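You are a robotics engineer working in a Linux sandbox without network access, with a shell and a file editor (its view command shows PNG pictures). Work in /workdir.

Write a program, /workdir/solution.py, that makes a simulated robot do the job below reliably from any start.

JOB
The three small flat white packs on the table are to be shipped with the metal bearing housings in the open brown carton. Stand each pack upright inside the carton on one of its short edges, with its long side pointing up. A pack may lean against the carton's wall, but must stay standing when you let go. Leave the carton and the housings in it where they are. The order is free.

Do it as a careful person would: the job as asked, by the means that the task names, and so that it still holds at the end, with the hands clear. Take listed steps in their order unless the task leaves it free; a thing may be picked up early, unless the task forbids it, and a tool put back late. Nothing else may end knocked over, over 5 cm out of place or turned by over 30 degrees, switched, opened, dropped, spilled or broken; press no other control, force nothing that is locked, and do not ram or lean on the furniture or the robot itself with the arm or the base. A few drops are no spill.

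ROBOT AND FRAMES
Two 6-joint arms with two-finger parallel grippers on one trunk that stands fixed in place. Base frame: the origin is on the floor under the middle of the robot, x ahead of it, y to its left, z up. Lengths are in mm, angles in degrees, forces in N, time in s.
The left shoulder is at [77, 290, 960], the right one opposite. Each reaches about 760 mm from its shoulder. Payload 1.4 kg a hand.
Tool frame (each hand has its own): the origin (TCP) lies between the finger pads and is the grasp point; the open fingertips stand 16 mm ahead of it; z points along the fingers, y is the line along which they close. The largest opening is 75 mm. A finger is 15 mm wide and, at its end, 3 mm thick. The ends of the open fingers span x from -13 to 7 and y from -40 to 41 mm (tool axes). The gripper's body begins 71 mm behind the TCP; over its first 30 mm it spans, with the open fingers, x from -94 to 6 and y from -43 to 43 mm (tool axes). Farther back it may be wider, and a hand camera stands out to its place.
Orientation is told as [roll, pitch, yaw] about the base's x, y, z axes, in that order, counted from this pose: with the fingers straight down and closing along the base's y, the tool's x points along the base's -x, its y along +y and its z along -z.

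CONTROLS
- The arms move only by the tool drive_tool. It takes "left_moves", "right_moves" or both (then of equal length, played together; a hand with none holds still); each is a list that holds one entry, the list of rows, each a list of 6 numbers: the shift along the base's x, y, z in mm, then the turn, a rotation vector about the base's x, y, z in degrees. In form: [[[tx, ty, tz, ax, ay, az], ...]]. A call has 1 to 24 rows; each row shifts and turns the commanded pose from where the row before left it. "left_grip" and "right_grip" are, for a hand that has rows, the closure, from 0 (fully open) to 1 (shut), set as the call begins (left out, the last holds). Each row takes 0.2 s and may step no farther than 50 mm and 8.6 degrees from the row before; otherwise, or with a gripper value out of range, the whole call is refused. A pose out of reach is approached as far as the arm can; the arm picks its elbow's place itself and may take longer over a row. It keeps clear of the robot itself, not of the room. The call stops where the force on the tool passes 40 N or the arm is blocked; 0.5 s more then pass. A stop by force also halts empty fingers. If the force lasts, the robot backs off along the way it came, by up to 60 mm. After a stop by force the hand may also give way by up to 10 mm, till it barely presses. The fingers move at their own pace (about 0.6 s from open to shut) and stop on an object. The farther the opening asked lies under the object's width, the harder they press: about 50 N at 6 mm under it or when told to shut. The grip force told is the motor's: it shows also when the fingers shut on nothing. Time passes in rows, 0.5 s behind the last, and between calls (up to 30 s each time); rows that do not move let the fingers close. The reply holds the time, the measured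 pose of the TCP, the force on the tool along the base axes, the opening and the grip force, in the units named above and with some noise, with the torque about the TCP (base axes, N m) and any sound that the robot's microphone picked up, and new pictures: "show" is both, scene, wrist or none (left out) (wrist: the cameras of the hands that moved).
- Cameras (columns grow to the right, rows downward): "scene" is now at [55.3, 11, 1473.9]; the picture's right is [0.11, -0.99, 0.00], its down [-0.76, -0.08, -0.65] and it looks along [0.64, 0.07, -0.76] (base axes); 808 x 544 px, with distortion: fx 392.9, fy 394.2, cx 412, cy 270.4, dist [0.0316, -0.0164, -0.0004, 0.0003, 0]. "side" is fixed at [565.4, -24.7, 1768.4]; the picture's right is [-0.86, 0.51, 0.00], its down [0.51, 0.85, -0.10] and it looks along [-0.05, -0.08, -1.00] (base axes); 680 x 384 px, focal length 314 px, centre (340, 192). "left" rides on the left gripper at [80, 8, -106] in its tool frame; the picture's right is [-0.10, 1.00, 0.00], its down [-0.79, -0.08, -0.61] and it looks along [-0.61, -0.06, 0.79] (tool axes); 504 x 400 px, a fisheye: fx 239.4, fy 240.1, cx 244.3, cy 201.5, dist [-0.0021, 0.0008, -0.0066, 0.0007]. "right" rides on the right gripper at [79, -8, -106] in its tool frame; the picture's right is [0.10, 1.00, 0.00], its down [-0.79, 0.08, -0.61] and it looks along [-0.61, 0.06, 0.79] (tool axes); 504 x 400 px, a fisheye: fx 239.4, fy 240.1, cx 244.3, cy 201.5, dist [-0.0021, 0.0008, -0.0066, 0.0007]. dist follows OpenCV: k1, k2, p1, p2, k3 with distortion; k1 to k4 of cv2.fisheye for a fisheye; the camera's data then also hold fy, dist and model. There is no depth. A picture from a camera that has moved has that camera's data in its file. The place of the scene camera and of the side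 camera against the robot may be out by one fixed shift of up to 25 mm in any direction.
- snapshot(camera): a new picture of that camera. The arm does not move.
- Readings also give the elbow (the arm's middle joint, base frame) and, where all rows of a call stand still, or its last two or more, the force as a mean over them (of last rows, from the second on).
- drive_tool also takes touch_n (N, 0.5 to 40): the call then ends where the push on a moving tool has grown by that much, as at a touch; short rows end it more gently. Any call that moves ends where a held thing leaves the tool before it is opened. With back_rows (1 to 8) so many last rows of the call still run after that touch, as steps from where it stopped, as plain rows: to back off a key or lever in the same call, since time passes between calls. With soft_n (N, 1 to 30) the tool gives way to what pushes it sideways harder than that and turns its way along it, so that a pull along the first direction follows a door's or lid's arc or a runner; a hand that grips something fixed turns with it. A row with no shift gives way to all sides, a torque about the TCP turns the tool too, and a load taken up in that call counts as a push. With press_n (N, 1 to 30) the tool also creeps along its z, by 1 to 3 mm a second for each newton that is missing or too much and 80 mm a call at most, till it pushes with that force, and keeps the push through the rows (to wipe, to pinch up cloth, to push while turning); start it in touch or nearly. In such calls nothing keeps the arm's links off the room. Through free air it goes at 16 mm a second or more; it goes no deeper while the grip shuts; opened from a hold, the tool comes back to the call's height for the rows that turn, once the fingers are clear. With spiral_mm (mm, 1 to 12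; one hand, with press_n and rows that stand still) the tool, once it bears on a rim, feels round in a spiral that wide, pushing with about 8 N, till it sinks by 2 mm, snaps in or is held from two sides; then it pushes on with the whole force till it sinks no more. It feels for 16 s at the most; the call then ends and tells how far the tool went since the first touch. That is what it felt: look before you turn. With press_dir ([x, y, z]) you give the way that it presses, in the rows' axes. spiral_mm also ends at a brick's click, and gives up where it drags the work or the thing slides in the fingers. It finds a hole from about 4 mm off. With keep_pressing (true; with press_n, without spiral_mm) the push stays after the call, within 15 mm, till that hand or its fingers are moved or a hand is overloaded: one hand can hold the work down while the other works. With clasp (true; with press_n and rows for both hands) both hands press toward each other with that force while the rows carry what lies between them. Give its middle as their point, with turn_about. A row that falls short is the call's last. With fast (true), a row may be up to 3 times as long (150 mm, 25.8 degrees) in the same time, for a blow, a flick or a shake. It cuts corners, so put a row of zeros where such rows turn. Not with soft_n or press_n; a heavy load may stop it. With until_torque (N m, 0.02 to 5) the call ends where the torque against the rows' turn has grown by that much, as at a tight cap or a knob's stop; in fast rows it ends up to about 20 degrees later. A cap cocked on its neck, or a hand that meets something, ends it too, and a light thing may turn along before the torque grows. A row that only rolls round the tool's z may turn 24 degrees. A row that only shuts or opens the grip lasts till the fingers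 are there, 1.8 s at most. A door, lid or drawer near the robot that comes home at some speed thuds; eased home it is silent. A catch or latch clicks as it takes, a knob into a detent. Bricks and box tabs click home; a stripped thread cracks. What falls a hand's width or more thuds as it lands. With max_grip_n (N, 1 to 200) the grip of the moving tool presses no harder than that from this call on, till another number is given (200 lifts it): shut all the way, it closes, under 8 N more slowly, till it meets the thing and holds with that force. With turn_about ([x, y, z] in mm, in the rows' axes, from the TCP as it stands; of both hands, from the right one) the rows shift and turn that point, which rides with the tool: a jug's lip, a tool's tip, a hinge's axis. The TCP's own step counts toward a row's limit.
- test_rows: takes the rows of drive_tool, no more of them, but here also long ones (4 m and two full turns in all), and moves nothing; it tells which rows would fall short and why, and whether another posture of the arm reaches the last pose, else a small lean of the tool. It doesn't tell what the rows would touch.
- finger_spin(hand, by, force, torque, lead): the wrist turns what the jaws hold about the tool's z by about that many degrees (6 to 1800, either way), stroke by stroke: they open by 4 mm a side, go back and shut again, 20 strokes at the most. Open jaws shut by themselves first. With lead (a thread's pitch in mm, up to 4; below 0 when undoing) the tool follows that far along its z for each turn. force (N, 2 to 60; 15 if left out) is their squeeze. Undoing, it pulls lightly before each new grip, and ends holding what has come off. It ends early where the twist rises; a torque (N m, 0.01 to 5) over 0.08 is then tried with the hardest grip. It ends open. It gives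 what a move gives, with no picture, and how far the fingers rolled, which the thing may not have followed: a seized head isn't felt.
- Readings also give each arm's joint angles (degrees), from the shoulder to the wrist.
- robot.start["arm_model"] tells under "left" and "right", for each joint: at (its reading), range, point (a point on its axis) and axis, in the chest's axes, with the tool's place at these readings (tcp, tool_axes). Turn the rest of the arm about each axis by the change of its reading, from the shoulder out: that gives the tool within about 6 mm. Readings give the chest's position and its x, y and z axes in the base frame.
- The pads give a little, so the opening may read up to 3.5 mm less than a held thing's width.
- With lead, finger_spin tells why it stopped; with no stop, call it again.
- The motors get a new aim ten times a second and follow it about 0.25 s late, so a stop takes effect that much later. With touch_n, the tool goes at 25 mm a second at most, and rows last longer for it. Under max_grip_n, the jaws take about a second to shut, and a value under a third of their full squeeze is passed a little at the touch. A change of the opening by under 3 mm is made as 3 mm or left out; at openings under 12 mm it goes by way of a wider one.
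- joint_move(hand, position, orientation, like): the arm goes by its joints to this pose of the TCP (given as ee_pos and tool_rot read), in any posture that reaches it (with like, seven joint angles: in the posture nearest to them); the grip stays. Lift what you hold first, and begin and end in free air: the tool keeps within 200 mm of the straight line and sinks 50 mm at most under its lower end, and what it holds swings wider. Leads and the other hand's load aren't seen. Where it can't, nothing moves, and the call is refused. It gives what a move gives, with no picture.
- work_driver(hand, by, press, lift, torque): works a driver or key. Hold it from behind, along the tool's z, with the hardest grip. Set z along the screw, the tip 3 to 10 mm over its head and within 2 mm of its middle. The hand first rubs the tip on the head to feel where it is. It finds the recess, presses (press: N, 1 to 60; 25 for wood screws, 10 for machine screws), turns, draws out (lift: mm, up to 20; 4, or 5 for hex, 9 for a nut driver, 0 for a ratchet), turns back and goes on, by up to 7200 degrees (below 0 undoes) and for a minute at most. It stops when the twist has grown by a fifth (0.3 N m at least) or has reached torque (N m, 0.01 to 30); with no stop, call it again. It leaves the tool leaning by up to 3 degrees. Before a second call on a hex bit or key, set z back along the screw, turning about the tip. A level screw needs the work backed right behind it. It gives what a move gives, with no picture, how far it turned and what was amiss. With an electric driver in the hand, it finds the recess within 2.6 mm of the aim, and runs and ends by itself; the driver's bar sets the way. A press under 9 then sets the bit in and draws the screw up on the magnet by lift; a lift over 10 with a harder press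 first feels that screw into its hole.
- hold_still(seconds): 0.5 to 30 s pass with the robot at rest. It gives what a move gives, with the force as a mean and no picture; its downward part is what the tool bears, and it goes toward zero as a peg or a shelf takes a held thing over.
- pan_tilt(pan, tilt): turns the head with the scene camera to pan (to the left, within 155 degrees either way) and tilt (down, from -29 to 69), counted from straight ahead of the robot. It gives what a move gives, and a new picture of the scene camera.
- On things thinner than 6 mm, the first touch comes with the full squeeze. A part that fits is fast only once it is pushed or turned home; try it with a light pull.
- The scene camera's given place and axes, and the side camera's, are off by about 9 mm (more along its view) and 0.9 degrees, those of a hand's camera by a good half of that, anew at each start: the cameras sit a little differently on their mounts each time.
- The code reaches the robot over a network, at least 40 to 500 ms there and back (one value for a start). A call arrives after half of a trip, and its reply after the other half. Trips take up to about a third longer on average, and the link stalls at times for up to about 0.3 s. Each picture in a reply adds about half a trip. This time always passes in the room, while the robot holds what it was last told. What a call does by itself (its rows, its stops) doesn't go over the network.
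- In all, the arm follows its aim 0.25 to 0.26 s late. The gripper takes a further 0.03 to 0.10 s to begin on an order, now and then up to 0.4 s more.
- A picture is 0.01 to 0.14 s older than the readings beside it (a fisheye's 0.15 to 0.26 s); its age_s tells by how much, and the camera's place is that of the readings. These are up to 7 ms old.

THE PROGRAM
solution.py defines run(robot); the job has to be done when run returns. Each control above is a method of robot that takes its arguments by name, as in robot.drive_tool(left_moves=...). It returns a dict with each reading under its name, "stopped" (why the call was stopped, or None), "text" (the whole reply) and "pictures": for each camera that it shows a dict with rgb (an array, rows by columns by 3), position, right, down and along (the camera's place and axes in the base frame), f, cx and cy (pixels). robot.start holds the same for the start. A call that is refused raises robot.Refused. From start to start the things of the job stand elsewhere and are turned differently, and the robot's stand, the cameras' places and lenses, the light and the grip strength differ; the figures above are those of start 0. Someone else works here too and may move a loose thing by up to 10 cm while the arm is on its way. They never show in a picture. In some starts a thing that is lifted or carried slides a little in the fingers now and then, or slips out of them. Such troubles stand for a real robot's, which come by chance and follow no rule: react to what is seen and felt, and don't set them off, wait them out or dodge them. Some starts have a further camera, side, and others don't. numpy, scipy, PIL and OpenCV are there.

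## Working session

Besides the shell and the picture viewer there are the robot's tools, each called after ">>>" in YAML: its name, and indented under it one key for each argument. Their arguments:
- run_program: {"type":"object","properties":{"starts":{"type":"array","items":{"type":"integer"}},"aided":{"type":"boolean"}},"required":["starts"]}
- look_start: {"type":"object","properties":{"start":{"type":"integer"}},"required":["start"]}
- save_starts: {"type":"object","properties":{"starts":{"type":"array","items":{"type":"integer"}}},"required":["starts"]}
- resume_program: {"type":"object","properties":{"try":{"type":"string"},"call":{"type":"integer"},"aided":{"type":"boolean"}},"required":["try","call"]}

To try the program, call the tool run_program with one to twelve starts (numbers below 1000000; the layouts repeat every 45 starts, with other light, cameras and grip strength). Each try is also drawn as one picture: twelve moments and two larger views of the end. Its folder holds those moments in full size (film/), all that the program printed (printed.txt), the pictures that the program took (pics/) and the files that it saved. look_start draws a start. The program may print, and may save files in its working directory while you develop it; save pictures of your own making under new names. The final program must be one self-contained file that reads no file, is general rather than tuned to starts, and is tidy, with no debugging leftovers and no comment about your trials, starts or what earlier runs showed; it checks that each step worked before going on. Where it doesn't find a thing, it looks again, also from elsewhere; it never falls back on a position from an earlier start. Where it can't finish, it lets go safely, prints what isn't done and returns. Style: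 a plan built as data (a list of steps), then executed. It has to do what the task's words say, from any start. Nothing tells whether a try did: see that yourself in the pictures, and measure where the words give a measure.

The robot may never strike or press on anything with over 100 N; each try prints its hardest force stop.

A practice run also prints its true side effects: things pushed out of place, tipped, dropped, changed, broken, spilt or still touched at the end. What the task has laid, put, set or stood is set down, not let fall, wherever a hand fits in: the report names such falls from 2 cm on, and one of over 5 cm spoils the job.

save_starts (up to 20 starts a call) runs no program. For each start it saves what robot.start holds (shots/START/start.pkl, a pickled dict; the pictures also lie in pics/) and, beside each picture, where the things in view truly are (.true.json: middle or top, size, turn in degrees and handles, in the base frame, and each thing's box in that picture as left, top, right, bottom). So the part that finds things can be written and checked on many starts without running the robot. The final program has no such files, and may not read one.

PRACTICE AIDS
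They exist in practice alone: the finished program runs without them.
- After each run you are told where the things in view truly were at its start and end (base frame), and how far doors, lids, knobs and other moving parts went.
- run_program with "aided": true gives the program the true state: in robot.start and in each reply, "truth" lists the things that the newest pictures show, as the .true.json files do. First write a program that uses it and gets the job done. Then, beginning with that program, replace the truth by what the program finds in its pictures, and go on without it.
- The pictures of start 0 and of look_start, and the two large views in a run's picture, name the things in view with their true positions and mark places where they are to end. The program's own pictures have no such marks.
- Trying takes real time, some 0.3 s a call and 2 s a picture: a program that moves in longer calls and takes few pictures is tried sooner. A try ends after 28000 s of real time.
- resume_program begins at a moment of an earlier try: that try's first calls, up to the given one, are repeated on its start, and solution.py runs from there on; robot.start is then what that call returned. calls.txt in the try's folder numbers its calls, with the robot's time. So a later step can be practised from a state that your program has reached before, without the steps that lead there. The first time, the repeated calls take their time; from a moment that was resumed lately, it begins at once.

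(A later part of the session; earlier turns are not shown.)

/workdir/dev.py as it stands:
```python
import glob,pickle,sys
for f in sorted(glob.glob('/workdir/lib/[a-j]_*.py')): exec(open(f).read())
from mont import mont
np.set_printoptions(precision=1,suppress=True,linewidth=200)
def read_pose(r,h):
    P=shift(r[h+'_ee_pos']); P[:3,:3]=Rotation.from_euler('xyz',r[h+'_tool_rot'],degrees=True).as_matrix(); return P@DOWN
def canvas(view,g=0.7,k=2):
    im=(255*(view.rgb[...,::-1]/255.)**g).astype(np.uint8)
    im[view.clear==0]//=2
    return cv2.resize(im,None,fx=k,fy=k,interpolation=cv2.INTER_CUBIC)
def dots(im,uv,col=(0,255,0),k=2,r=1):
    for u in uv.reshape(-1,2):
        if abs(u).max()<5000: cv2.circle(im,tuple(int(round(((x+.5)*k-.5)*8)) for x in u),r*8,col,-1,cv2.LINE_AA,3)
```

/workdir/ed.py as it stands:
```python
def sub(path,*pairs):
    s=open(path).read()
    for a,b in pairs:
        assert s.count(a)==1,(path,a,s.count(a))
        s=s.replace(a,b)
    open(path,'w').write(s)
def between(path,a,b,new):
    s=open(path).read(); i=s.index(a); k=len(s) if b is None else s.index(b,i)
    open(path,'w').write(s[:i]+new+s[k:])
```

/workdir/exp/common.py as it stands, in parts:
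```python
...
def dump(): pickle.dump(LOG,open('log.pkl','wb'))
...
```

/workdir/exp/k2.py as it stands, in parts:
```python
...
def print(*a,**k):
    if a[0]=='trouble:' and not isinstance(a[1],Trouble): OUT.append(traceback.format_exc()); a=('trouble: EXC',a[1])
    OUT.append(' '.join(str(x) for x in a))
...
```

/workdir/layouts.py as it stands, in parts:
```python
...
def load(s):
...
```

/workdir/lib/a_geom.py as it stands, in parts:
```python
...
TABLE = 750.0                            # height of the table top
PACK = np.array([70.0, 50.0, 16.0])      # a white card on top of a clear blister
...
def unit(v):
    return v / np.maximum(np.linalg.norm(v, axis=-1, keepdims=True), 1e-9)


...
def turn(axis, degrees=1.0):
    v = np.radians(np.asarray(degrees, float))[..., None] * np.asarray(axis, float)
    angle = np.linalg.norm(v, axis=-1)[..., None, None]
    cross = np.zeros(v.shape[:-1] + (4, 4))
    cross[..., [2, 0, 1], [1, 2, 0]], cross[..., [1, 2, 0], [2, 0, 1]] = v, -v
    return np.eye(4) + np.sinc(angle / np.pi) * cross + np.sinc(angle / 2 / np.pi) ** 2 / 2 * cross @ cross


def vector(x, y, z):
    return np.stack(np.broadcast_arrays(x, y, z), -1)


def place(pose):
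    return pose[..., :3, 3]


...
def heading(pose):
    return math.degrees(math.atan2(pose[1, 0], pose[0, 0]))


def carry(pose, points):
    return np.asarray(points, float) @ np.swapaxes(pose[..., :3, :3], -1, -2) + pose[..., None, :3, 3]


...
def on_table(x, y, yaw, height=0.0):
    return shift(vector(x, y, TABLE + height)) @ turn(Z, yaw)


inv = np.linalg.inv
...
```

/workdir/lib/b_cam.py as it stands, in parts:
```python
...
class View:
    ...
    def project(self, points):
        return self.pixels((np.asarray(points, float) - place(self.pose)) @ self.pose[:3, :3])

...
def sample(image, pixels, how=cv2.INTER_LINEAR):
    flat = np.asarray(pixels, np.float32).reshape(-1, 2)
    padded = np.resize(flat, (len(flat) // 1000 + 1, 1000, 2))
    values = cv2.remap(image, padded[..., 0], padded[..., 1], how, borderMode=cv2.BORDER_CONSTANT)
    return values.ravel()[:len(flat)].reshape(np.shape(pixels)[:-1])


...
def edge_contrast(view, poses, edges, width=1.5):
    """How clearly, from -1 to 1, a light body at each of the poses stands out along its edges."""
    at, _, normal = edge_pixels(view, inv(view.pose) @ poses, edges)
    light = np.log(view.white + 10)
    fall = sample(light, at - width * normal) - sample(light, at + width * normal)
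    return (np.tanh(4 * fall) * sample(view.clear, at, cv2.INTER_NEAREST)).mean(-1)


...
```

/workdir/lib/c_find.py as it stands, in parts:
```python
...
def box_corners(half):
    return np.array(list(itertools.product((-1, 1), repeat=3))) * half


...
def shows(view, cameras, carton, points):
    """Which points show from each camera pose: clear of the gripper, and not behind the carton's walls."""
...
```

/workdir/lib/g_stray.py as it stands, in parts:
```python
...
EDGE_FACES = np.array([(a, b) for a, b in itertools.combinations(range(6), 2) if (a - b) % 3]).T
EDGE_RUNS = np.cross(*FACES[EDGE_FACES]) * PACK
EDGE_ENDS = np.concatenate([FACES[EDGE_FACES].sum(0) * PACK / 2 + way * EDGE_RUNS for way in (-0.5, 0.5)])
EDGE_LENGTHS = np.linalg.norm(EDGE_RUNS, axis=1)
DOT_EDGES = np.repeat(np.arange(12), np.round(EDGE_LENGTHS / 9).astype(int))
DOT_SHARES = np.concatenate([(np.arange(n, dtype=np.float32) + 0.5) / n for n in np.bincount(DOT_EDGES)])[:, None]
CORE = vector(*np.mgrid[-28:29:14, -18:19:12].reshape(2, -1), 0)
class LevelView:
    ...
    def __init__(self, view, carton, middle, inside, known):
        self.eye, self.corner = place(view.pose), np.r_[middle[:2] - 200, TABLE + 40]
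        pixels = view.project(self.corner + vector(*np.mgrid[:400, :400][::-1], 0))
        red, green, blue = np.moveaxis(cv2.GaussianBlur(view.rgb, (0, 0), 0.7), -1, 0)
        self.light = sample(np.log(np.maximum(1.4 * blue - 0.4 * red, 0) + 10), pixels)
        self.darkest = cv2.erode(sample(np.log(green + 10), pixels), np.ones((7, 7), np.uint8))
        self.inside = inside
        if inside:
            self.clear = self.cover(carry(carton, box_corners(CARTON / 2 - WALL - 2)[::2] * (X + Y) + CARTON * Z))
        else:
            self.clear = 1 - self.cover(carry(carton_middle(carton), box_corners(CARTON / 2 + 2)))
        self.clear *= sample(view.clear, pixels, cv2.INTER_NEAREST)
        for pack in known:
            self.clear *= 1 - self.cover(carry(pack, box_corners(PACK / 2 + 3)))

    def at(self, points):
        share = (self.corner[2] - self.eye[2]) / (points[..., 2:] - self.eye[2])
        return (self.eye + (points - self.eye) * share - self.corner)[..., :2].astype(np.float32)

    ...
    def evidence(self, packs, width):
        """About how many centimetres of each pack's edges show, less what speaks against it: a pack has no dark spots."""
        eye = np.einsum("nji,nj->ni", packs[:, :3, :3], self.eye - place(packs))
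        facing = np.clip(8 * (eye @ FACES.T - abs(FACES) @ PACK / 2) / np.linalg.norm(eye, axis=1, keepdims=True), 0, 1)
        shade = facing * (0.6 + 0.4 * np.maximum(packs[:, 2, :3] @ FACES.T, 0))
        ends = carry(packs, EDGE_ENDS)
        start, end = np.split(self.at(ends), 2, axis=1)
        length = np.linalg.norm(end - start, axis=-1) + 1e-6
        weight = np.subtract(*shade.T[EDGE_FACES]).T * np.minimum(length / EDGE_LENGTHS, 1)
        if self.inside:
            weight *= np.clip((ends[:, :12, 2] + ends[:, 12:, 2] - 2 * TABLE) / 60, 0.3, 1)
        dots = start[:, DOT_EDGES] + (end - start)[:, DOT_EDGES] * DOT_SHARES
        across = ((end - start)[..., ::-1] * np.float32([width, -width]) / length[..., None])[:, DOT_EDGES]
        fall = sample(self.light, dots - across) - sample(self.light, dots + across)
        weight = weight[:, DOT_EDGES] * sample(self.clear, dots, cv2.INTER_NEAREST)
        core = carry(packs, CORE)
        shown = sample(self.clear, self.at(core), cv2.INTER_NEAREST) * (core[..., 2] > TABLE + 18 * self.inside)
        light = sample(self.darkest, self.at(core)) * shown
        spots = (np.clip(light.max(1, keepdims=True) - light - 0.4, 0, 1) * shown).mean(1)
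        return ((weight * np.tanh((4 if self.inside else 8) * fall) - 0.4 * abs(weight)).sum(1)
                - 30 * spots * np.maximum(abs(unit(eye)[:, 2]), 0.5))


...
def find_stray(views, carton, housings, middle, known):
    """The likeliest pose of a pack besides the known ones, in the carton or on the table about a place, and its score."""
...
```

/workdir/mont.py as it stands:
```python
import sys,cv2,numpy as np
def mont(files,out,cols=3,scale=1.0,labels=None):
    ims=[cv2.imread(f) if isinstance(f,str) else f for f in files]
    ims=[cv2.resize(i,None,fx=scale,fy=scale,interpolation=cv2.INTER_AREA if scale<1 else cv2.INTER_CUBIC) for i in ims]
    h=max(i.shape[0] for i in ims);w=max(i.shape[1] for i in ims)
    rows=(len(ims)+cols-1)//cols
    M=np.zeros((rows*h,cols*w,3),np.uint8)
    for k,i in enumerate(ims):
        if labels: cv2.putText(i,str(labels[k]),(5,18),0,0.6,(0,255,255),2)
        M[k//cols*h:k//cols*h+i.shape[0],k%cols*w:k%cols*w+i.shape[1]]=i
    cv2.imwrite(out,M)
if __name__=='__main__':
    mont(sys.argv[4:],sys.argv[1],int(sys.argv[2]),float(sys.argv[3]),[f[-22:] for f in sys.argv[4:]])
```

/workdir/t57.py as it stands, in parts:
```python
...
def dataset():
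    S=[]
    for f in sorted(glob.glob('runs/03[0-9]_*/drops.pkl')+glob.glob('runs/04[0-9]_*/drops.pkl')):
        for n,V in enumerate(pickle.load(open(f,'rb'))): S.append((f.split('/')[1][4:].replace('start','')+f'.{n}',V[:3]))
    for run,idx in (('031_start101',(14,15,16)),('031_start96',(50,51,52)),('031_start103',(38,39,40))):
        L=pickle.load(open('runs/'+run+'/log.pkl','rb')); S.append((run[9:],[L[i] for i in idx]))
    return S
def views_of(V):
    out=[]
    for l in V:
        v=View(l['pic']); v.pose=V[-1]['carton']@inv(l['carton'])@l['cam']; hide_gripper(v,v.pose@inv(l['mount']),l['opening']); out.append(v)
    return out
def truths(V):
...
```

View /workdir/v/a.png

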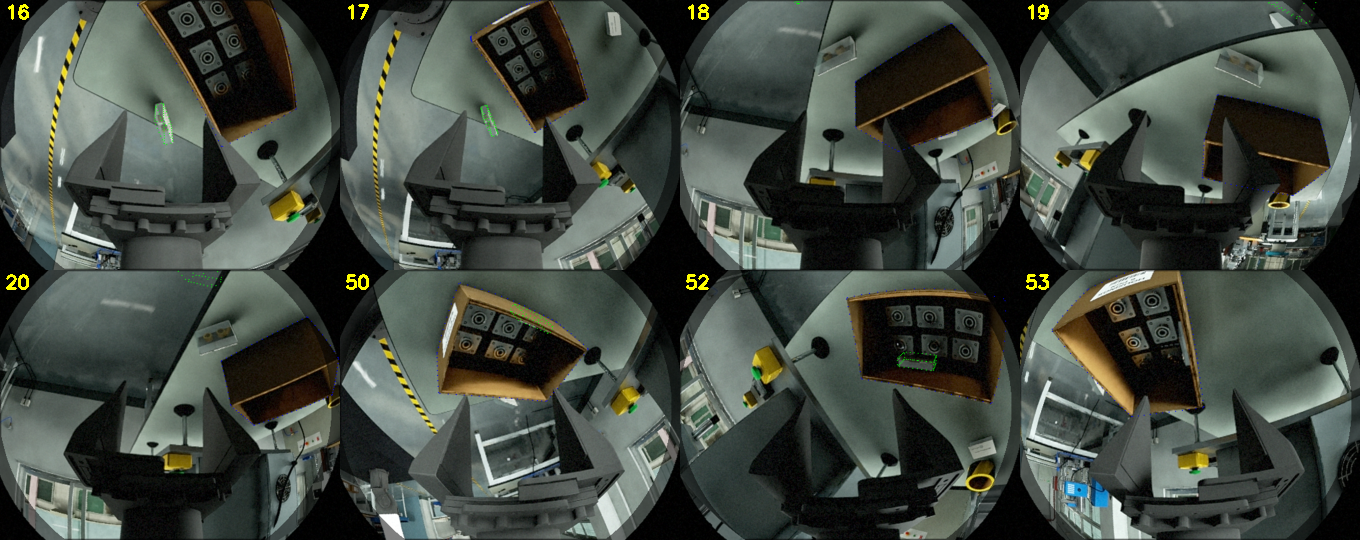

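```bash
cd /workdir && cat > t66.py <<'E'
from t57 import *
import re,time
def sets(pattern='runs/035_*'):
    for d in sorted(glob.glob(pattern)):
        L=pickle.load(open(d+'/log.pkl','rb')); last=0
        for line in open(d+'/log.txt'):
            m=re.match(r'  \[(\d+)\]',line)
            if m: last=int(m[1])
            m=re.match(r'  stray (\S+) n(\d)',line)
            if m and last<len(L):
                V=L[last+1-int(m[2]):last+1]
                for l in L[:last+1]:
                    for t in l['truth'] or []:
                        if t['name']=='open carton': tc=t
                T=on_table(*tc['centre'][:2],tc['yaw'])
                V[-1]['true_carton']=T@turn(Z,180) if abs((heading(V[-1]['carton'])-tc['yaw']+180)%360-180)>90 else T
                yield f"{d.split('start')[1]}.{last}",V
def table_sets():
    for name,V in list(sets())+dataset():
        T=[(p,t) for p,t in truths(V) if (abs(p[0])>112 or abs(p[1])>72) and 0<p[2]<45 and 10<t<170]
        if not T: continue
        views=views_of(V); w=carry(V[-1]['carton'],[T[0][0]])[0]
        if all(shows(v,v.pose,V[-1]['carton'],w[None])[0] for v in views): yield name,V,views,T[0],w
if __name__=='__main__':
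    pickle.dump(list(table_sets()),open('v/tab.pkl','wb'))
E
cat > t67.py <<'E'
from t66 import *
import os
G=lambda k,d:float(os.environ.get(k,d))
src=open('lib/g_stray.py').read()
for a,b in eval(os.environ.get('SUB','[]')): assert a in src,a; src=src.replace(a,b)
import dev; exec(src,dev.__dict__)
ims=[];lab=[]
for name,V,views,(p0,t0),w in pickle.load(open('v/tab.pkl','rb')):
    C=V[-1]['carton']; p,s=dev.find_stray(views,C,[(0,0)],w+[30,-20,0],[]); e=place(inv(C)@p); p2,s2=dev.find_stray(views,C,[(0,0)],w+[30,-20,0],[p@np.diag([1.3,1.3,2,1])])
    print(f"{name}/{len(V)} {s:.1f} e{np.linalg.norm(p0-e):.0f} {np.degrees(np.arccos(abs(p[2,2]))):.0f} ({s2:.1f})",end=' | ')
    for v in views[-2:]:
        c=canvas(v,.9,4); dots(c,v.project(carry(p,EDGE_ENDS[DOT_EDGES]+EDGE_RUNS[DOT_EDGES]*DOT_SHARES)),k=4); ims.append(cv2.getRectSubPix(c,(400,400),tuple(map(float,4*v.project(w))))); lab.append(name)
print(); mont(ims[:24],'v/a.png',8,0.42,lab)
E
python - <<'E'
from ed import *
sub('lib/g_stray.py',("""        weight = np.subtract(*shade.T[EDGE_FACES]).T * np.minimum(length / EDGE_LENGTHS, 1)
        if self.inside:
            weight *= np.clip((ends[:, :12, 2] + ends[:, 12:, 2] - 2 * TABLE) / 60, 0.3, 1)
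""","""        if self.inside:
            weight = np.subtract(*shade.T[EDGE_FACES]).T * np.clip((ends[:, :12, 2] + ends[:, 12:, 2]) / 60 - TABLE / 30, 0.3, 1)
        else:
            weight = 0.4 * (np.maximum(*facing.T[EDGE_FACES]) + abs(np.subtract(*facing.T[EDGE_FACES]))).T
        weight = weight * np.minimum(length / EDGE_LENGTHS, 1)
"""),
("""        core = carry(packs, CORE)
""","""        if not self.inside:
            ridge = sample(self.light, dots) - sample(self.light, dots + across) - fall / 2
            return (weight * (np.tanh(12 * np.maximum(abs(fall), 2 * ridge)) - 0.55)).sum(1)
        core = carry(packs, CORE)
"""),("(core[..., 2] > TABLE + 18 * self.inside)","(core[..., 2] > TABLE + 18)"),("np.tanh((4 if self.inside else 8) * fall)","np.tanh(4 * fall)"))
E
export OMP_NUM_THREADS=1; python t66.py && python t67.py
```

```text
69.17/2 10.3 e2 88 (2.0) | 69.20/4 9.4 e2 89 (3.6) | 69.28/2 11.1 e1 87 (5.7) | 69.31/4 8.9 e2 88 (3.8) | 73.18/2 9.1 e153 6 (7.9) | 73.21/4 6.1 e141 12 (5.9) | 73.51/2 8.8 e14 18 (6.3) | 88.19/2 10.0 e4 90 (2.6) | 88.22/4 9.3 e3 88 (1.7) | 137.2/3 8.4 e4 90 (1.4) | 144.2/3 9.7 e5 88 (5.9) | 
```

View /workdir/v/a.png

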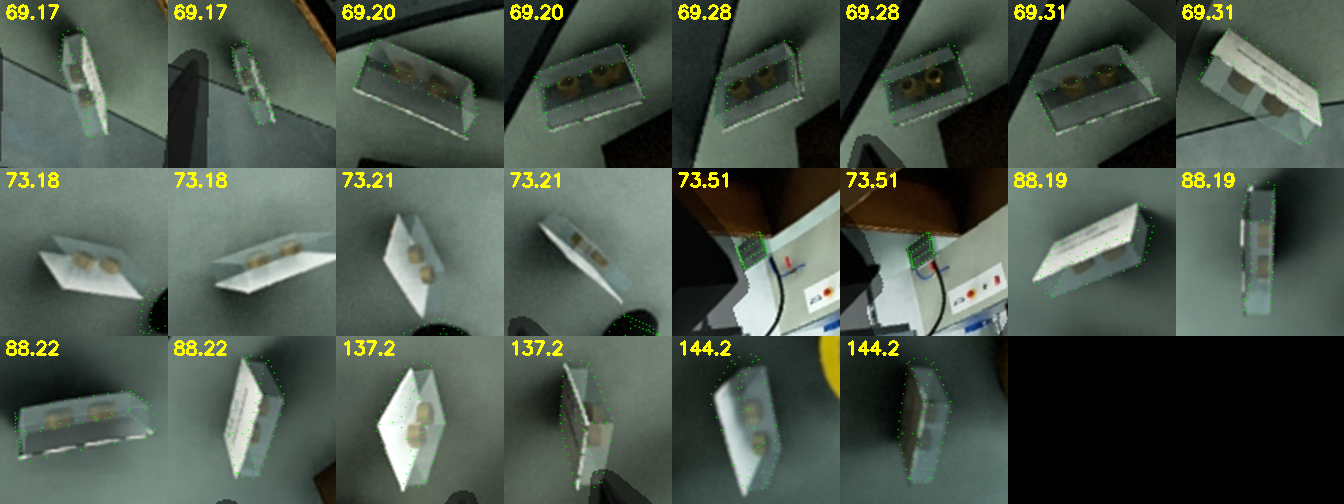

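```bash
cd /workdir && python - <<'E'
from ed import *
sub('lib/g_stray.py',("""            return (weight * (np.tanh(12 * np.maximum(abs(fall), 2 * ridge)) - 0.55)).sum(1)
""","""            brass = sample(self.yellow, self.at(carry(packs, [(-13.5, 0, 0), (13.5, 0, 0)]))).min(1)
            return (weight * (np.tanh(12 * np.maximum(abs(fall), 2 * ridge)) - 0.7)).sum(1) + brass
"""),
("""        self.clear *= sample(view.clear, pixels, cv2.INTER_NEAREST)
""","""        self.clear *= sample(view.clear, pixels, cv2.INTER_NEAREST) * (unit(self.eye - points)[..., 2] > 0.45)
"""),
("""        pixels = view.project(self.corner + vector(*np.mgrid[:400, :400][::-1], 0))
""","""        points = self.corner + vector(*np.mgrid[:400, :400][::-1], 0)
        pixels = view.project(points)
"""),
("""box_corners(PACK / 2 + 3)))
""","""box_corners(PACK / 2 + (3 if inside else 15))))
        yellow = sample(view.yellow, pixels)
        patches = cv2.morphologyEx(cv2.GaussianBlur(yellow, (0, 0), 2), cv2.MORPH_TOPHAT, np.ones((35, 35), np.uint8))
        self.yellow = np.clip(25 * patches - 2, 0, 4) * (green_level > 0) * self.clear
""".replace("(green_level > 0) * ","(self.darkest > 3) * ")))
E
sed -i 's/\[p@np.diag(\[1.3,1.3,2,1\])\]/[p]/' t67.py; export OMP_NUM_THREADS=1; python t67.py;  SUB='[("- 0.7)).sum(1) + brass","- 0.7)).sum(1)")]' python t67.py
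```

```text
69.17/2 6.4 e4 88 (0.5) | 69.20/4 8.4 e1 90 (0.4) | 69.28/2 10.7 e2 85 (2.7) | 69.31/4 8.1 e1 88 (0.6) | 73.18/2 8.3 e16 90 (5.1) | 73.21/4 3.8 e15 90 (3.0) | 73.51/2 0.0 e154 88 (0.0) | 88.19/2 7.2 e2 89 (1.3) | 88.22/4 7.5 e2 88 (0.7) | 137.2/3 6.0 e5 89 (1.1) | 144.2/3 7.2 e5 89 (3.7) | 
69.17/2 6.4 e4 88 (0.5) | 69.20/4 5.8 e2 89 (0.3) | 69.28/2 6.8 e1 88 (2.4) | 69.31/4 5.4 e2 88 (0.5) | 73.18/2 4.7 e15 90 (4.6) | 73.21/4 2.7 e141 13 (2.8) | 73.51/2 0.0 e154 88 (0.0) | 88.19/2 6.4 e4 90 (1.2) | 88.22/4 5.8 e3 89 (0.8) | 137.2/3 5.2 e5 89 (0.7) | 144.2/3 5.9 e4 90 (2.1) | 
```

```bash
cd /workdir && ls && wc -l lib/* && cat mk.sh && ls runs | tail -20
```

```text
dev.py
ed.py
exp
feas.py
g1.py
g2.py
g3.py
gam.py
kin0.py
layouts.py
lg.sh
lib
lib_v1
lib_v2
lib_v3
lib_v4
lib_v5
lib_v6
mk.sh
mont.py
pics
runs
shots
showlog.py
sl.py
solution.py
src
start0
summ.py
summ.txt
summ2.py
t1.py
t10.py
t11.py
t12.py
t13.py
t14.py
t15.py
t16.py
t17.py
t18.py
t19.py
t2.py
t20.py
t21.py
t22.py
t23.py
t24.py
t25.py
t26.py
t27.py
t28.py
t29.py
t3.py
t30.py
t31.py
t32.py
t33.py
t34.py
t35.py
t36.py
t37.py
t38.py
t39.py
t4.py
t40.py
t41.py
t42.py
t43.py
t44.py
t45.py
t46.py
t47.py
t48.py
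t49.py
t4b.py
t5.py
t50.py
t51.py
t52.py
t53.py
t54.py
t55.py
t56.py
t57.py
t58.py
t59.py
t6.py
t60.py
t61.py
t62.py
t63.py
t64.py
t65.py
t66.py
t67.py
t7.py
t8.py
t9.py
t_card.py
t_ik.py
v
   151 lib/a_geom.py
   159 lib/b_cam.py
   202 lib/c_find.py
    54 lib/d_belief.py
   182 lib/e_arm.py
   170 lib/f_see.py
    97 lib/g_room.py
   113 lib/g_stray.py
   351 lib/h_plan.py
   513 lib/i_job.py
   137 lib/j_run.py
  2129 total
#!/bin/bash
cd /workdir; if [ "$1" = final ]; then cat lib/[a-j]_*.py > solution.py; else cat lib/[a-j]_*.py exp/k2.py > solution.py; fi; python -c "import ast;ast.parse(open('solution.py').read())"; wc -l solution.py
031_start128
031_start158
031_start90
031_start96
032_start136
032_start137
032_start138
032_start139
032_start140
032_start142
032_start143
032_start144
033_start136
034_start136
035_start54
035_start69
035_start70
035_start73
035_start82
035_start88
```

```bash
cd /workdir && cat lib/a_geom.py lib/b_cam.py lib/d_belief.py lib/e_arm.py
```

```text
import collections
import contextlib
import copy
import functools
import itertools
import math
import types

import cv2
import numpy as np
from scipy.spatial.transform import Rotation

# ----------------------------------------------------------------------------- the things (mm)

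TABLE = 750.0                            # height of the table top
PACK = np.array([70.0, 50.0, 16.0])      # a white card on top of a clear blister
CARTON = np.array([224.0, 144.0, 112.0])
RIM = TABLE + CARTON[2]
FLOOR = TABLE + 3.0                      # the carton's floor
WALL = 3.0
HOUSINGS, HOUSING = 6, np.array([50.0, 40.0, 20.0])
PRESS_BACK, PRESS_UP = 475.0, 130.0      # the press overhangs the table so far from its front edge, and so high
CABLE_OUT, CABLE_UP = 90.0, 230.0        # a cable stands out so far from the press, from this height on
BOSS = (13.0, 30.0)                      # radius of a housing's boss, and its height over the table
PLATE = 11.0                             # height of a housing's base plate over the table

# ----------------------------------------------------------------------------- poses (4 x 4)

X, Y, Z = np.eye(3)


def unit(v):
    return v / np.maximum(np.linalg.norm(v, axis=-1, keepdims=True), 1e-9)


def shift(v):
    v = np.asarray(v, float)
    pose = np.tile(np.eye(4), v.shape[:-1] + (1, 1))
    pose[..., :3, 3] = v
    return pose


def turn(axis, degrees=1.0):
    v = np.radians(np.asarray(degrees, float))[..., None] * np.asarray(axis, float)
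    angle = np.linalg.norm(v, axis=-1)[..., None, None]
    cross = np.zeros(v.shape[:-1] + (4, 4))
    cross[..., [2, 0, 1], [1, 2, 0]], cross[..., [1, 2, 0], [2, 0, 1]] = v, -v
    return np.eye(4) + np.sinc(angle / np.pi) * cross + np.sinc(angle / 2 / np.pi) ** 2 / 2 * cross @ cross


def vector(x, y, z):
    return np.stack(np.broadcast_arrays(x, y, z), -1)


def place(pose):
    return pose[..., :3, 3]


def distance(a, b):
    return np.linalg.norm(place(a) - place(b), axis=-1)


def heading(pose):
    return math.degrees(math.atan2(pose[1, 0], pose[0, 0]))


def carry(pose, points):
    return np.asarray(points, float) @ np.swapaxes(pose[..., :3, :3], -1, -2) + pose[..., None, :3, 3]


def put(tool, part, target):
    """The tool, shifted so that a part that it carries lies at the target."""
    return shift(place(target) - place(tool @ part)) @ tool


def step_between(a, b):
    """Shift and rotation vector, in the base's axes, that lead from pose a to pose b."""
    return np.r_[place(b) - place(a), np.degrees(Rotation.from_matrix(b[:3, :3] @ a[:3, :3].T).as_rotvec())]


def stepped(pose, step):
    out = turn(step[3:]) @ pose
    out[:3, 3] = place(pose) + step[:3]
    return out


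def with_slope(function, x, among=None):
    """A function's value at x and its derivatives there."""
    value = function(x)
    slope = np.zeros((len(value), len(x)))
    for i in range(len(x)) if among is None else among:
        slope[:, i] = (function(x + 0.02 * (np.arange(len(x)) == i)) - value) / 0.02
    return value, slope


def on_table(x, y, yaw, height=0.0):
    return shift(vector(x, y, TABLE + height)) @ turn(Z, yaw)


inv = np.linalg.inv
DOWN = turn(Y, 180)

# ----------------------------------------------------------------------------- the arms' reach

SIDE = {"left": 1.0, "right": -1.0}
OTHER = {"left": "right", "right": "left"}
UPPER_ARM, FOREARM, FOREARM_BEND = 264.0, math.hypot(245.0, 60.0), math.degrees(math.atan2(60.0, 245.0))
WRIST = np.array([-44.0, 0.0, -166.3])   # in the tool's frame
LIMITS = np.array([[-148, -88, 29, -88, 2, -118], [173, 118, 175, 88, 178, 118]])


def shoulder(hand):
    return np.array([60.0, 300.0 * SIDE[hand], 960.0])


def joints(hand, pose):
    """The six joint angles for tool poses; for a pose that is too far, those of the stretched arm."""
    x, z = pose[..., :3, 0], pose[..., :3, 2]
    wrist = place(pose @ shift(WRIST)) - shoulder(hand)
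    swing = np.arctan2(wrist[..., 1], wrist[..., 0])
    c, s = np.cos(swing), np.sin(swing)
    lean = np.arcsin(np.clip(z[..., 1] * c - z[..., 0] * s, -1, 1))
    pitch = np.arctan2(z[..., 0] * c + z[..., 1] * s, -z[..., 2])
    x_out, x_side = x[..., 0] * c + x[..., 1] * s, x[..., 1] * c - x[..., 0] * s
    roll = np.arctan2((x_out * np.sin(pitch) - x[..., 2] * np.cos(pitch)) * np.sin(lean) - x_side * np.cos(lean),
                      -x_out * np.cos(pitch) - x[..., 2] * np.sin(pitch))
    out = np.hypot(wrist[..., 0], wrist[..., 1]) - 20.0 - 74.0 * np.sin(pitch)
    up = wrist[..., 2] + 74.0 * np.cos(pitch)
    span = np.hypot(out, up)
    bend = np.arccos(np.clip((span ** 2 - UPPER_ARM ** 2 - FOREARM ** 2) / (2 * UPPER_ARM * FOREARM), -1, 1))
    q2 = np.degrees(np.arctan2(out, up) - np.arctan2(FOREARM * np.sin(bend), UPPER_ARM + FOREARM * np.cos(bend)))
    q3 = np.degrees(bend) + FOREARM_BEND
    swing, lean, pitch, roll = np.degrees([swing, lean, pitch, roll])
    side = SIDE[hand]
    return np.stack([-side * swing, q2, q3, 180.0 - pitch - q2 - q3, 90 + side * lean, side * roll], -1)


def bearing(hand, pose):
    """The direction in which a place lies from the shoulder."""
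    way = place(pose) - shoulder(hand)
    return np.degrees(np.arctan2(way[..., 1], way[..., 0]))


def tool_pose(hand, q):
    """The tool's pose for joint angles."""
    q1, q2, q3, q4, q5, q6 = np.moveaxis(np.asarray(q, float), -1, 0)
    side = SIDE[hand]
    return (shift(shoulder(hand)) @ turn(Z, -side * q1) @ shift(20 * X) @ turn(Y, q2) @ shift(UPPER_ARM * Z)
            @ turn(Y, q3) @ shift([-60, 0, 245]) @ turn(Y, q4) @ shift(74 * Z) @ turn(X, side * (90 - q5))
            @ turn(Z, -side * q6) @ shift(-WRIST))


# ----------------------------------------------------------------------------- pictures

EDGE_NOISE = 1.5                         # pixels; neighbouring dots of an edge err together


class View:
    """A picture with its lens and the pose that its camera reports."""

    def __init__(self, picture):
        self.rgb = picture["rgb"].astype(np.float32)
        u, _, vt = np.linalg.svd(np.column_stack([picture["right"], picture["down"], picture["along"]]))
        self.pose = shift(picture["position"])
        self.pose[:3, :3] = u @ vt
        self.focal = np.array([picture["f"], picture.get("fy", picture["f"])], float)
        self.centre = np.array([picture["cx"], picture["cy"]], float)
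        self.dist = np.array(picture.get("dist", np.zeros(5)), float)
        self.fisheye = picture.get("model") == "fisheye"
        self.clear = np.ones(self.rgb.shape[:2], np.uint8)
        if self.fisheye:
            rows, columns = np.indices(self.clear.shape)
            self.clear[np.hypot(columns - self.centre[0], rows - self.centre[1]) > 1.03 * self.focal[0]] = 0
        self.clear[:2], self.clear[-2:], self.clear[:, :2], self.clear[:, -2:] = 0, 0, 0, 0
        soft = cv2.GaussianBlur(self.rgb, (0, 0), 0.7)
        self.white = soft.min(2)
        brown = 25 * (np.log(soft[..., 0] + 8) - 1.3 * np.log(soft[..., 2] + 8))
        self.brown = np.minimum(brown, np.percentile(brown[self.clear > 0], 25) + (18 if self.fisheye else 40),
                                dtype=np.float32)
        self.yellow = np.log(soft[..., :2] + 8).mean(2) - np.log(soft[..., 2] + 8)
        self.card_layers = (self.white ** 3 / 255 ** 2, self.white)
        self.carton_layers = (self.brown, 0.25 * soft[..., 0] - soft[..., 2])

    def pixels(self, points):
        """Where points given in the camera's own frame show in the picture."""
        k, flat, depth = self.dist, points[..., :2], points[..., 2:]
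        if self.fisheye:
            r = np.linalg.norm(flat, axis=-1, keepdims=True) + 1e-9
            t = np.arctan2(r, depth)
            return flat / r * t * np.polyval([k[3], k[2], k[1], k[0], 1], t * t) * self.focal + self.centre
        x, y = np.moveaxis(np.clip(flat / np.maximum(depth, 1.0), -2, 2), -1, 0)
        r2 = x * x + y * y
        gain = np.polyval([k[4], k[1], k[0], 1], r2)
        return np.stack([x * gain + 2 * k[2] * x * y + k[3] * (r2 + 2 * x * x),
                         y * gain + 2 * k[3] * x * y + k[2] * (r2 + 2 * y * y)], -1) * self.focal + self.centre

    def project(self, points):
        return self.pixels((np.asarray(points, float) - place(self.pose)) @ self.pose[:3, :3])

    def rays(self, pixels):
        """Unit directions, in the base's axes, in which pixels look."""
        want = (np.asarray(pixels, float) - self.centre) / self.focal
        m = want.copy()
        for _ in range(6):
            r = np.linalg.norm(m, axis=-1, keepdims=True) + 1e-9
            v = np.concatenate([m * np.sin(r) / r, np.cos(r)] if self.fisheye else [m, np.ones_like(r)], -1)
            m += want - (self.pixels(100 * v) - self.centre) / self.focal
        return unit(v) @ self.pose[:3, :3].T

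    def on_level(self, pixels, height):
        v = self.rays(pixels)
        return place(self.pose) + v * ((height - self.pose[2, 3]) / np.minimum(v[..., 2:], -1e-3))

    def hide(self, points, margin=4):
        """Takes what a convex body covers out of the usable part of the picture."""
        ahead = points[unit(points - place(self.pose)) @ self.pose[:3, 2] > 0.3]
        if len(ahead):
            hull = cv2.convexHull(np.round(self.project(ahead)).astype(np.int32))
            cv2.fillConvexPoly(self.clear, hull, 0)
            cv2.polylines(self.clear, [hull], True, 0, 2 * margin + 1)


def sample(image, pixels, how=cv2.INTER_LINEAR):
    flat = np.asarray(pixels, np.float32).reshape(-1, 2)
    padded = np.resize(flat, (len(flat) // 1000 + 1, 1000, 2))
    values = cv2.remap(image, padded[..., 0], padded[..., 1], how, borderMode=cv2.BORDER_CONSTANT)
    return values.ravel()[:len(flat)].reshape(np.shape(pixels)[:-1])


def dotted(lines, spacing, inset=2.0):
    """Points along lines, each with the line's direction and the way out of the body that it bounds."""
    dots = []
    for a, b, outward in lines:
        length = np.linalg.norm(b - a)
        dots += [(a + (b - a) * s / length, (b - a) / length, outward)
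                 for s in np.linspace(inset, length - inset, max(2, int(length / spacing)))]
    return np.moveaxis(np.array(dots), 1, 0)


def card_edges(spacing, flipped):
    half, top = PACK / 2, PACK[2] / 2 * (-Z if flipped else Z)
    return dotted([(top + s * half * a - half * b, top + s * half * a + half * b, s * a)
                   for a, b in ((X, Y), (Y, X)) for s in (1, -1)], spacing)


def box_outline(half, eye, spacing):
    """The edges that bound a box about the origin as it is seen from the eye."""
    lines = []
    for (a, b, c), s, t in itertools.product(((X, Y, Z), (Y, Z, X), (Z, X, Y)), (1, -1), (1, -1)):
        sees_a, sees_b = s * eye @ a > half @ a, t * eye @ b > half @ b
        if sees_a != sees_b:
            middle = half * (s * a + t * b)
            lines.append((middle - half * c, middle + half * c, t * b if sees_a else s * a))
    return dotted(lines, spacing)


def edge_pixels(view, poses, edges):
    """For poses in the camera's frame: where a body's edge dots show, and the ways along and out of the edges."""
    points, along, outward = edges
    at = view.pixels(carry(poses, points))
    tangent = unit(view.pixels(carry(poses, points + along)) - at)
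    normal = tangent[..., ::-1] * [1, -1]
    return at, tangent, normal * np.sign(((view.pixels(carry(poses, points + outward)) - at) * normal).sum(-1))[..., None]


def edge_contrast(view, poses, edges, width=1.5):
    """How clearly, from -1 to 1, a light body at each of the poses stands out along its edges."""
    at, _, normal = edge_pixels(view, inv(view.pose) @ poses, edges)
    light = np.log(view.white + 10)
    fall = sample(light, at - width * normal) - sample(light, at + width * normal)
    return (np.tanh(4 * fall) * sample(view.clear, at, cv2.INTER_NEAREST)).mean(-1)


Fit = collections.namedtuple("Fit", "pose miss share")


def fit_edges(view, layers, edges, guess, doubt, reaches):
    """Moves a body's pose, in the camera's frame, till its edges lie where the picture falls off outward.

    The first of `layers` picks the edge and the second places it. `doubt` is the covariance of the
    step from `guess` to the true pose. The result holds the pose, a function that weighs any pose
    against the edges found, and the share of the outline that fits."""
    points = edges[0]
    dots, firmness, step = np.arange(len(points)), inv(doubt), np.zeros(6)
    for far in reaches:
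        at, tangent, normal = edge_pixels(view, stepped(guess, step), edges)
        offsets = np.arange(-far - 1, far + 1.01, 0.5)
        line = at[:, None] + offsets[:, None] * normal[:, None]
        profiles = [sum(sample(layer, line + k * tangent[:, None]) for k in (-1, 0, 1)) / 3 for layer in layers]
        merit, fall = [profile[:, :-2] - profile[:, 2:] for profile in profiles]
        usable = sample(view.clear, line, cv2.INTER_NEAREST) > 0
        i = (merit * usable[:, :-2] * usable[:, 2:])[:, 1:-1].argmax(1) + 1
        for way in (1, 1, 1, -1, -1):
            i = np.clip(i + way * (fall[dots, i + way] > fall[dots, i]), 1, fall.shape[1] - 2)
        before, peak, after = fall[dots, i - 1], fall[dots, i], fall[dots, i + 1]
        found = offsets[i + 1] + np.clip((before - after) / np.minimum(before - 2 * peak + after, -1e-3), -2, 2) / 4
        visible = usable[:, len(offsets) // 2]
        good = visible & usable[dots, i] & usable[dots, i + 2] & (peak > 2.0)

        def miss(pose):
            return ((view.pixels(carry(pose, points)) - at) * normal).sum(1) - found

        for _ in range(4):
            r, slope = with_slope(lambda s: miss(stepped(guess, s)), step)
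            weight = good / (1 + (r / max(0.6, far / 5)) ** 2) / EDGE_NOISE ** 2
            step = step - np.linalg.solve(slope.T * weight @ slope + firmness, slope.T * weight @ r + firmness @ step)
    pose = stepped(guess, step)
    fits = good & (abs(miss(pose)) < 1.3)
    return Fit(pose, lambda pose: miss(pose) * fits / EDGE_NOISE, fits.sum() / max(visible.sum(), 0.3 * len(dots)))


# ----------------------------------------------------------------------------- what is known, and how well

WOBBLE = np.array([1.5, 1.5, 1.5, 0.3, 0.3, 0.3])
MID_POSTURE = np.array([25.0, 35.0, 70.0, 40.0, 90.0, 0.0])


class Belief:
    """A Kalman filter over the errors of both arms and their cameras and the places of things on the table."""

    def __init__(self):
        self.mean, self.cover, self.slots = np.zeros(0), np.zeros((0, 0)), {}

    def start(self, name, value, spread):
        if name not in self.slots:
            self.slots[name] = len(self.mean) + np.arange(len(spread))
            self.mean, self.cover = np.pad(self.mean, (0, len(spread))), np.pad(self.cover, (0, len(spread)))
        self.fade(name, 0.0, spread)
        self.mean[self.slots[name]] = value

    def fade(self, name, keep, spread):
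        i = self.slots[name]
        self.mean[i] *= keep
        self.cover[i] *= keep
        self.cover[:, i] *= keep
        self.cover[i, i] += (1 - keep ** 2) * np.square(spread)

    def loosen(self, name, spread):
        self.cover[self.slots[name], self.slots[name]] += np.square(spread)

    def of(self, name, state=None):
        return (self.mean if state is None else state)[self.slots[name]]

    def among(self, names):
        return np.concatenate([self.slots[name] for name in names])

    def doubt(self, pose_of, names):
        """A pose that follows from the state, with its covariance."""
        pose = pose_of(self.mean)
        slope = with_slope(lambda state: step_between(pose, pose_of(state)), self.mean, self.among(names))[1]
        return pose, slope @ self.cover @ slope.T

    def observe(self, miss, names, limit=np.inf):
        """Takes in residuals of unit noise, unless they would strain the state by more than `limit`."""
        state, firmness = self.mean, inv(self.cover)
        for _ in range(3):
            r, slope = with_slope(miss, state, self.among(names))
            cover = inv(firmness + slope.T @ slope)
            state = state - cover @ (slope.T @ r + firmness @ (state - self.mean))
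        if (state - self.mean) @ firmness @ (state - self.mean) > limit:
            return False
        self.mean, self.cover = state, (cover + cover.T) / 2
        return True



# ----------------------------------------------------------------------------- the arms and the head

STICTION = np.array([0.24, 0.5, 0.36, 0.34, 0.36, 0.3])   # degrees by which a joint stays behind its command


class Trouble(Exception):
    """A step did not go as it should."""


def row_share(step):
    """How many full rows a step takes."""
    return max(np.linalg.norm(step[:3]) / 48, np.linalg.norm(step[3:]) / 8.3)


class Arm:
    """Moves one hand. Poses are true ones, save for `read` and `aim`, which are in the motors' terms."""

    def __init__(self, robot, hand, belief):
        self.robot, self.hand, self.belief = robot, hand, belief
        self.take(robot.start)
        self.aim = self.read
        self.held = None                 # the held pack's pose in the tool's frame
        self.flipped = False             # whether the pack in work lay card down
        self.loose = False               # whether the held pack has to be laid down and gripped anew
        self.lost = None                 # where a pack was last known to be, if it is unclear how it lies
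        self.squeeze = 200.0             # the hardest that the fingers may press
        self.way_out = []                # poses that lead back into free air
        self.setbacks = []               # tool poses at which a step has failed
        self.oriented = self.knows_tips = False
        self.view = View(robot.start["pictures"][hand])
        self.lens = inv(self.read) @ self.view.pose
        self.errors = [(hand, name) for name in ("offsets", "gains", "wobble", "mount")]
        for name, spread in zip(self.errors, ([2.5] * 6, [0.015] * 6, WOBBLE, [4, 4, 8, 0.5, 0.5, 0.5])):
            belief.start(name, 0.0, spread)

    def take(self, reply):
        self.read = shift(reply[self.hand + "_ee_pos"])
        self.read[:3, :3] = Rotation.from_euler("xyz", reply[self.hand + "_tool_rot"], degrees=True).as_matrix()
        self.read = self.read @ DOWN
        self.opening = reply[self.hand + "_gripper_width"]
        self.force = np.array(reply[self.hand + "_contact_force"])
        self.reply = reply

    def fail(self, how, pose=None):
        """Notes the pose as one to keep away from, and ends the step."""
        self.setbacks.append(self.tool() if pose is None else pose)
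        raise Trouble(f"the {self.hand} hand {how}")

    def angles(self, pose):
        return joints(self.hand, pose)

    def joint_errors(self, q, state=None):
        offsets, gains = (self.belief.of(name, state) for name in self.errors[:2])
        return offsets + gains * (q - MID_POSTURE)

    def reach(self, poses):
        """By how many degrees the joints stay within their limits."""
        q = self.angles(poses)
        q = q - self.joint_errors(q) * (q[..., 2:3] > FOREARM_BEND + 1)
        return np.minimum(q - LIMITS[0], LIMITS[1] - q).min(-1)

    def tool(self, state=None):
        """Where the tool truly is."""
        q = self.angles(self.read)
        told, true = tool_pose(self.hand, [q, q + self.joint_errors(q, state)])
        return stepped(true @ inv(told) @ self.read, self.belief.of(self.errors[2], state))

    def mount(self, state=None):
        """The camera's pose in the tool's frame."""
        return self.lens @ stepped(np.eye(4), self.belief.of(self.errors[3], state))

    def camera(self, state=None):
        return self.tool(state) @ self.mount(state)

    def angles_for(self, pose):
        """The joints' readings at which the tool is truly at a pose."""
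        q = self.angles(stepped(pose, -self.belief.of(self.errors[2])))
        return q - self.joint_errors(q - self.joint_errors(q))

    def drive(self, aims, pace=1.0, rest=1, grip=None):
        """Leads the commanded pose through `aims`."""
        rows = []
        for aim in aims:
            step = step_between(self.aim, aim)
            count = max(1, math.ceil(row_share(step) / pace))
            rows += [(step / count).tolist()] * count
            self.aim = aim
        rows += [[0.0] * 6] * rest
        options = {"max_grip_n": self.squeeze} | ({} if grip is None else {self.hand + "_grip": grip})
        for i in range(0, len(rows), 24):
            before = self.read
            try:
                reply = self.robot.drive_tool(**{self.hand + "_moves": [rows[i:i + 24]]}, **options)
            except self.robot.Refused as refusal:
                self.anchor()
                self.fail(f"was refused a move: {refusal}")
            self.take(reply)
            self.belief.fade(self.errors[2], math.exp(-row_share(step_between(before, self.read)) / 5), WOBBLE)
            cut_short = reply["stopped"] or "out of reach" in reply["text"]
            slipped = self.held is not None and ("left the tool" in reply["text"] or self.opening < PACK[1] - 8)
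            if cut_short or slipped:
                self.anchor()
            if slipped:
                self.held, self.lost = None, place(self.tool() @ self.held)
                raise Trouble("the pack slipped out of the fingers")
            if reply["stopped"]:
                self.fail(f"was stopped: {reply['stopped']}")
            if cut_short:
                return

    def anchor(self):
        """Sets the commanded pose to the present one."""
        self.aim = self.read
        position, orientation, like = (self.reply[self.hand + key] for key in ("_ee_pos", "_tool_rot", "_joint angles"))
        with contextlib.suppress(self.robot.Refused):
            self.take(self.robot.joint_move(hand=self.hand, position=position, orientation=orientation, like=like))

    def glide(self, *poses, pace=0.5):
        """Goes straight through the poses, with each joint's command leading it by what it sticks."""
        q = self.angles(self.read)
        lead, aims = self.angles(self.aim) - q, []
        for goal in map(self.angles_for, poses):
            way = np.sign(goal - q) * (abs(goal - q) > 0.04)
            lead = np.where(way == 0, lead, way * np.clip(way * lead, STICTION, 3 * STICTION))
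            aims.append(tool_pose(self.hand, goal + lead))
            q = goal
        self.drive(aims, pace)

    def swing(self, *poses):
        """Goes through the poses with all joints turning evenly in between."""
        aims, last, pace = [], self.aim, 1.0 if self.held is None else 0.7
        for goal in map(self.angles_for, poses):
            start = self.angles(last)
            way = tool_pose(self.hand, np.linspace(start, goal + STICTION * np.sign(goal - start), 120))
            for pose, following in zip(way[:-1], way[1:]):
                if row_share(step_between(last, following)) > 0.98 * pace:
                    aims.append(pose)
                    last = pose
            last = way[-1]
            aims += [last, last]
        self.drive(aims, rest=0)

    def settle(self, pose, within=1.3, tries=3):
        """Corrects the tool's pose, and tells how far off it stays."""
        for _ in range(tries):
            step = step_between(self.tool(), pose)
            if max(np.linalg.norm(step[:3]), np.linalg.norm(step[3:])) < within:
                break
            self.glide(stepped(self.tool(), 0.85 * step))
        return distance(self.tool(), pose)

    def open_to(self, opening):
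        self.held, self.squeeze = None, 200.0
        if abs(opening - self.opening) > 2:
            self.drive([], rest=4, grip=1 - opening / 75)

    def look(self):
        self.view = View(self.robot.snapshot(camera=self.hand)["pictures"][self.hand])
        self.view.pose = self.camera()
        hide_gripper(self.view, self.tool(), self.opening)
        return self.view


class Head:
    """The scene camera, with the error of its given pose."""

    def __init__(self, robot, belief):
        self.robot, self.belief, self.errors, self.held = robot, belief, ["head"], None
        belief.start("head", 0.0, [15.0] * 3 + [0.8] * 3)
        self.told = View(robot.start["pictures"]["scene"]).pose

    def camera(self, state=None):
        return stepped(self.told, self.belief.of("head", state))

    def look(self, pan=None, tilt=None):
        reply = self.robot.snapshot(camera="scene") if pan is None else self.robot.pan_tilt(pan=pan, tilt=tilt)
        view = View(reply["pictures"]["scene"])
        self.told = view.pose
        view.pose = self.camera()
        return view
```

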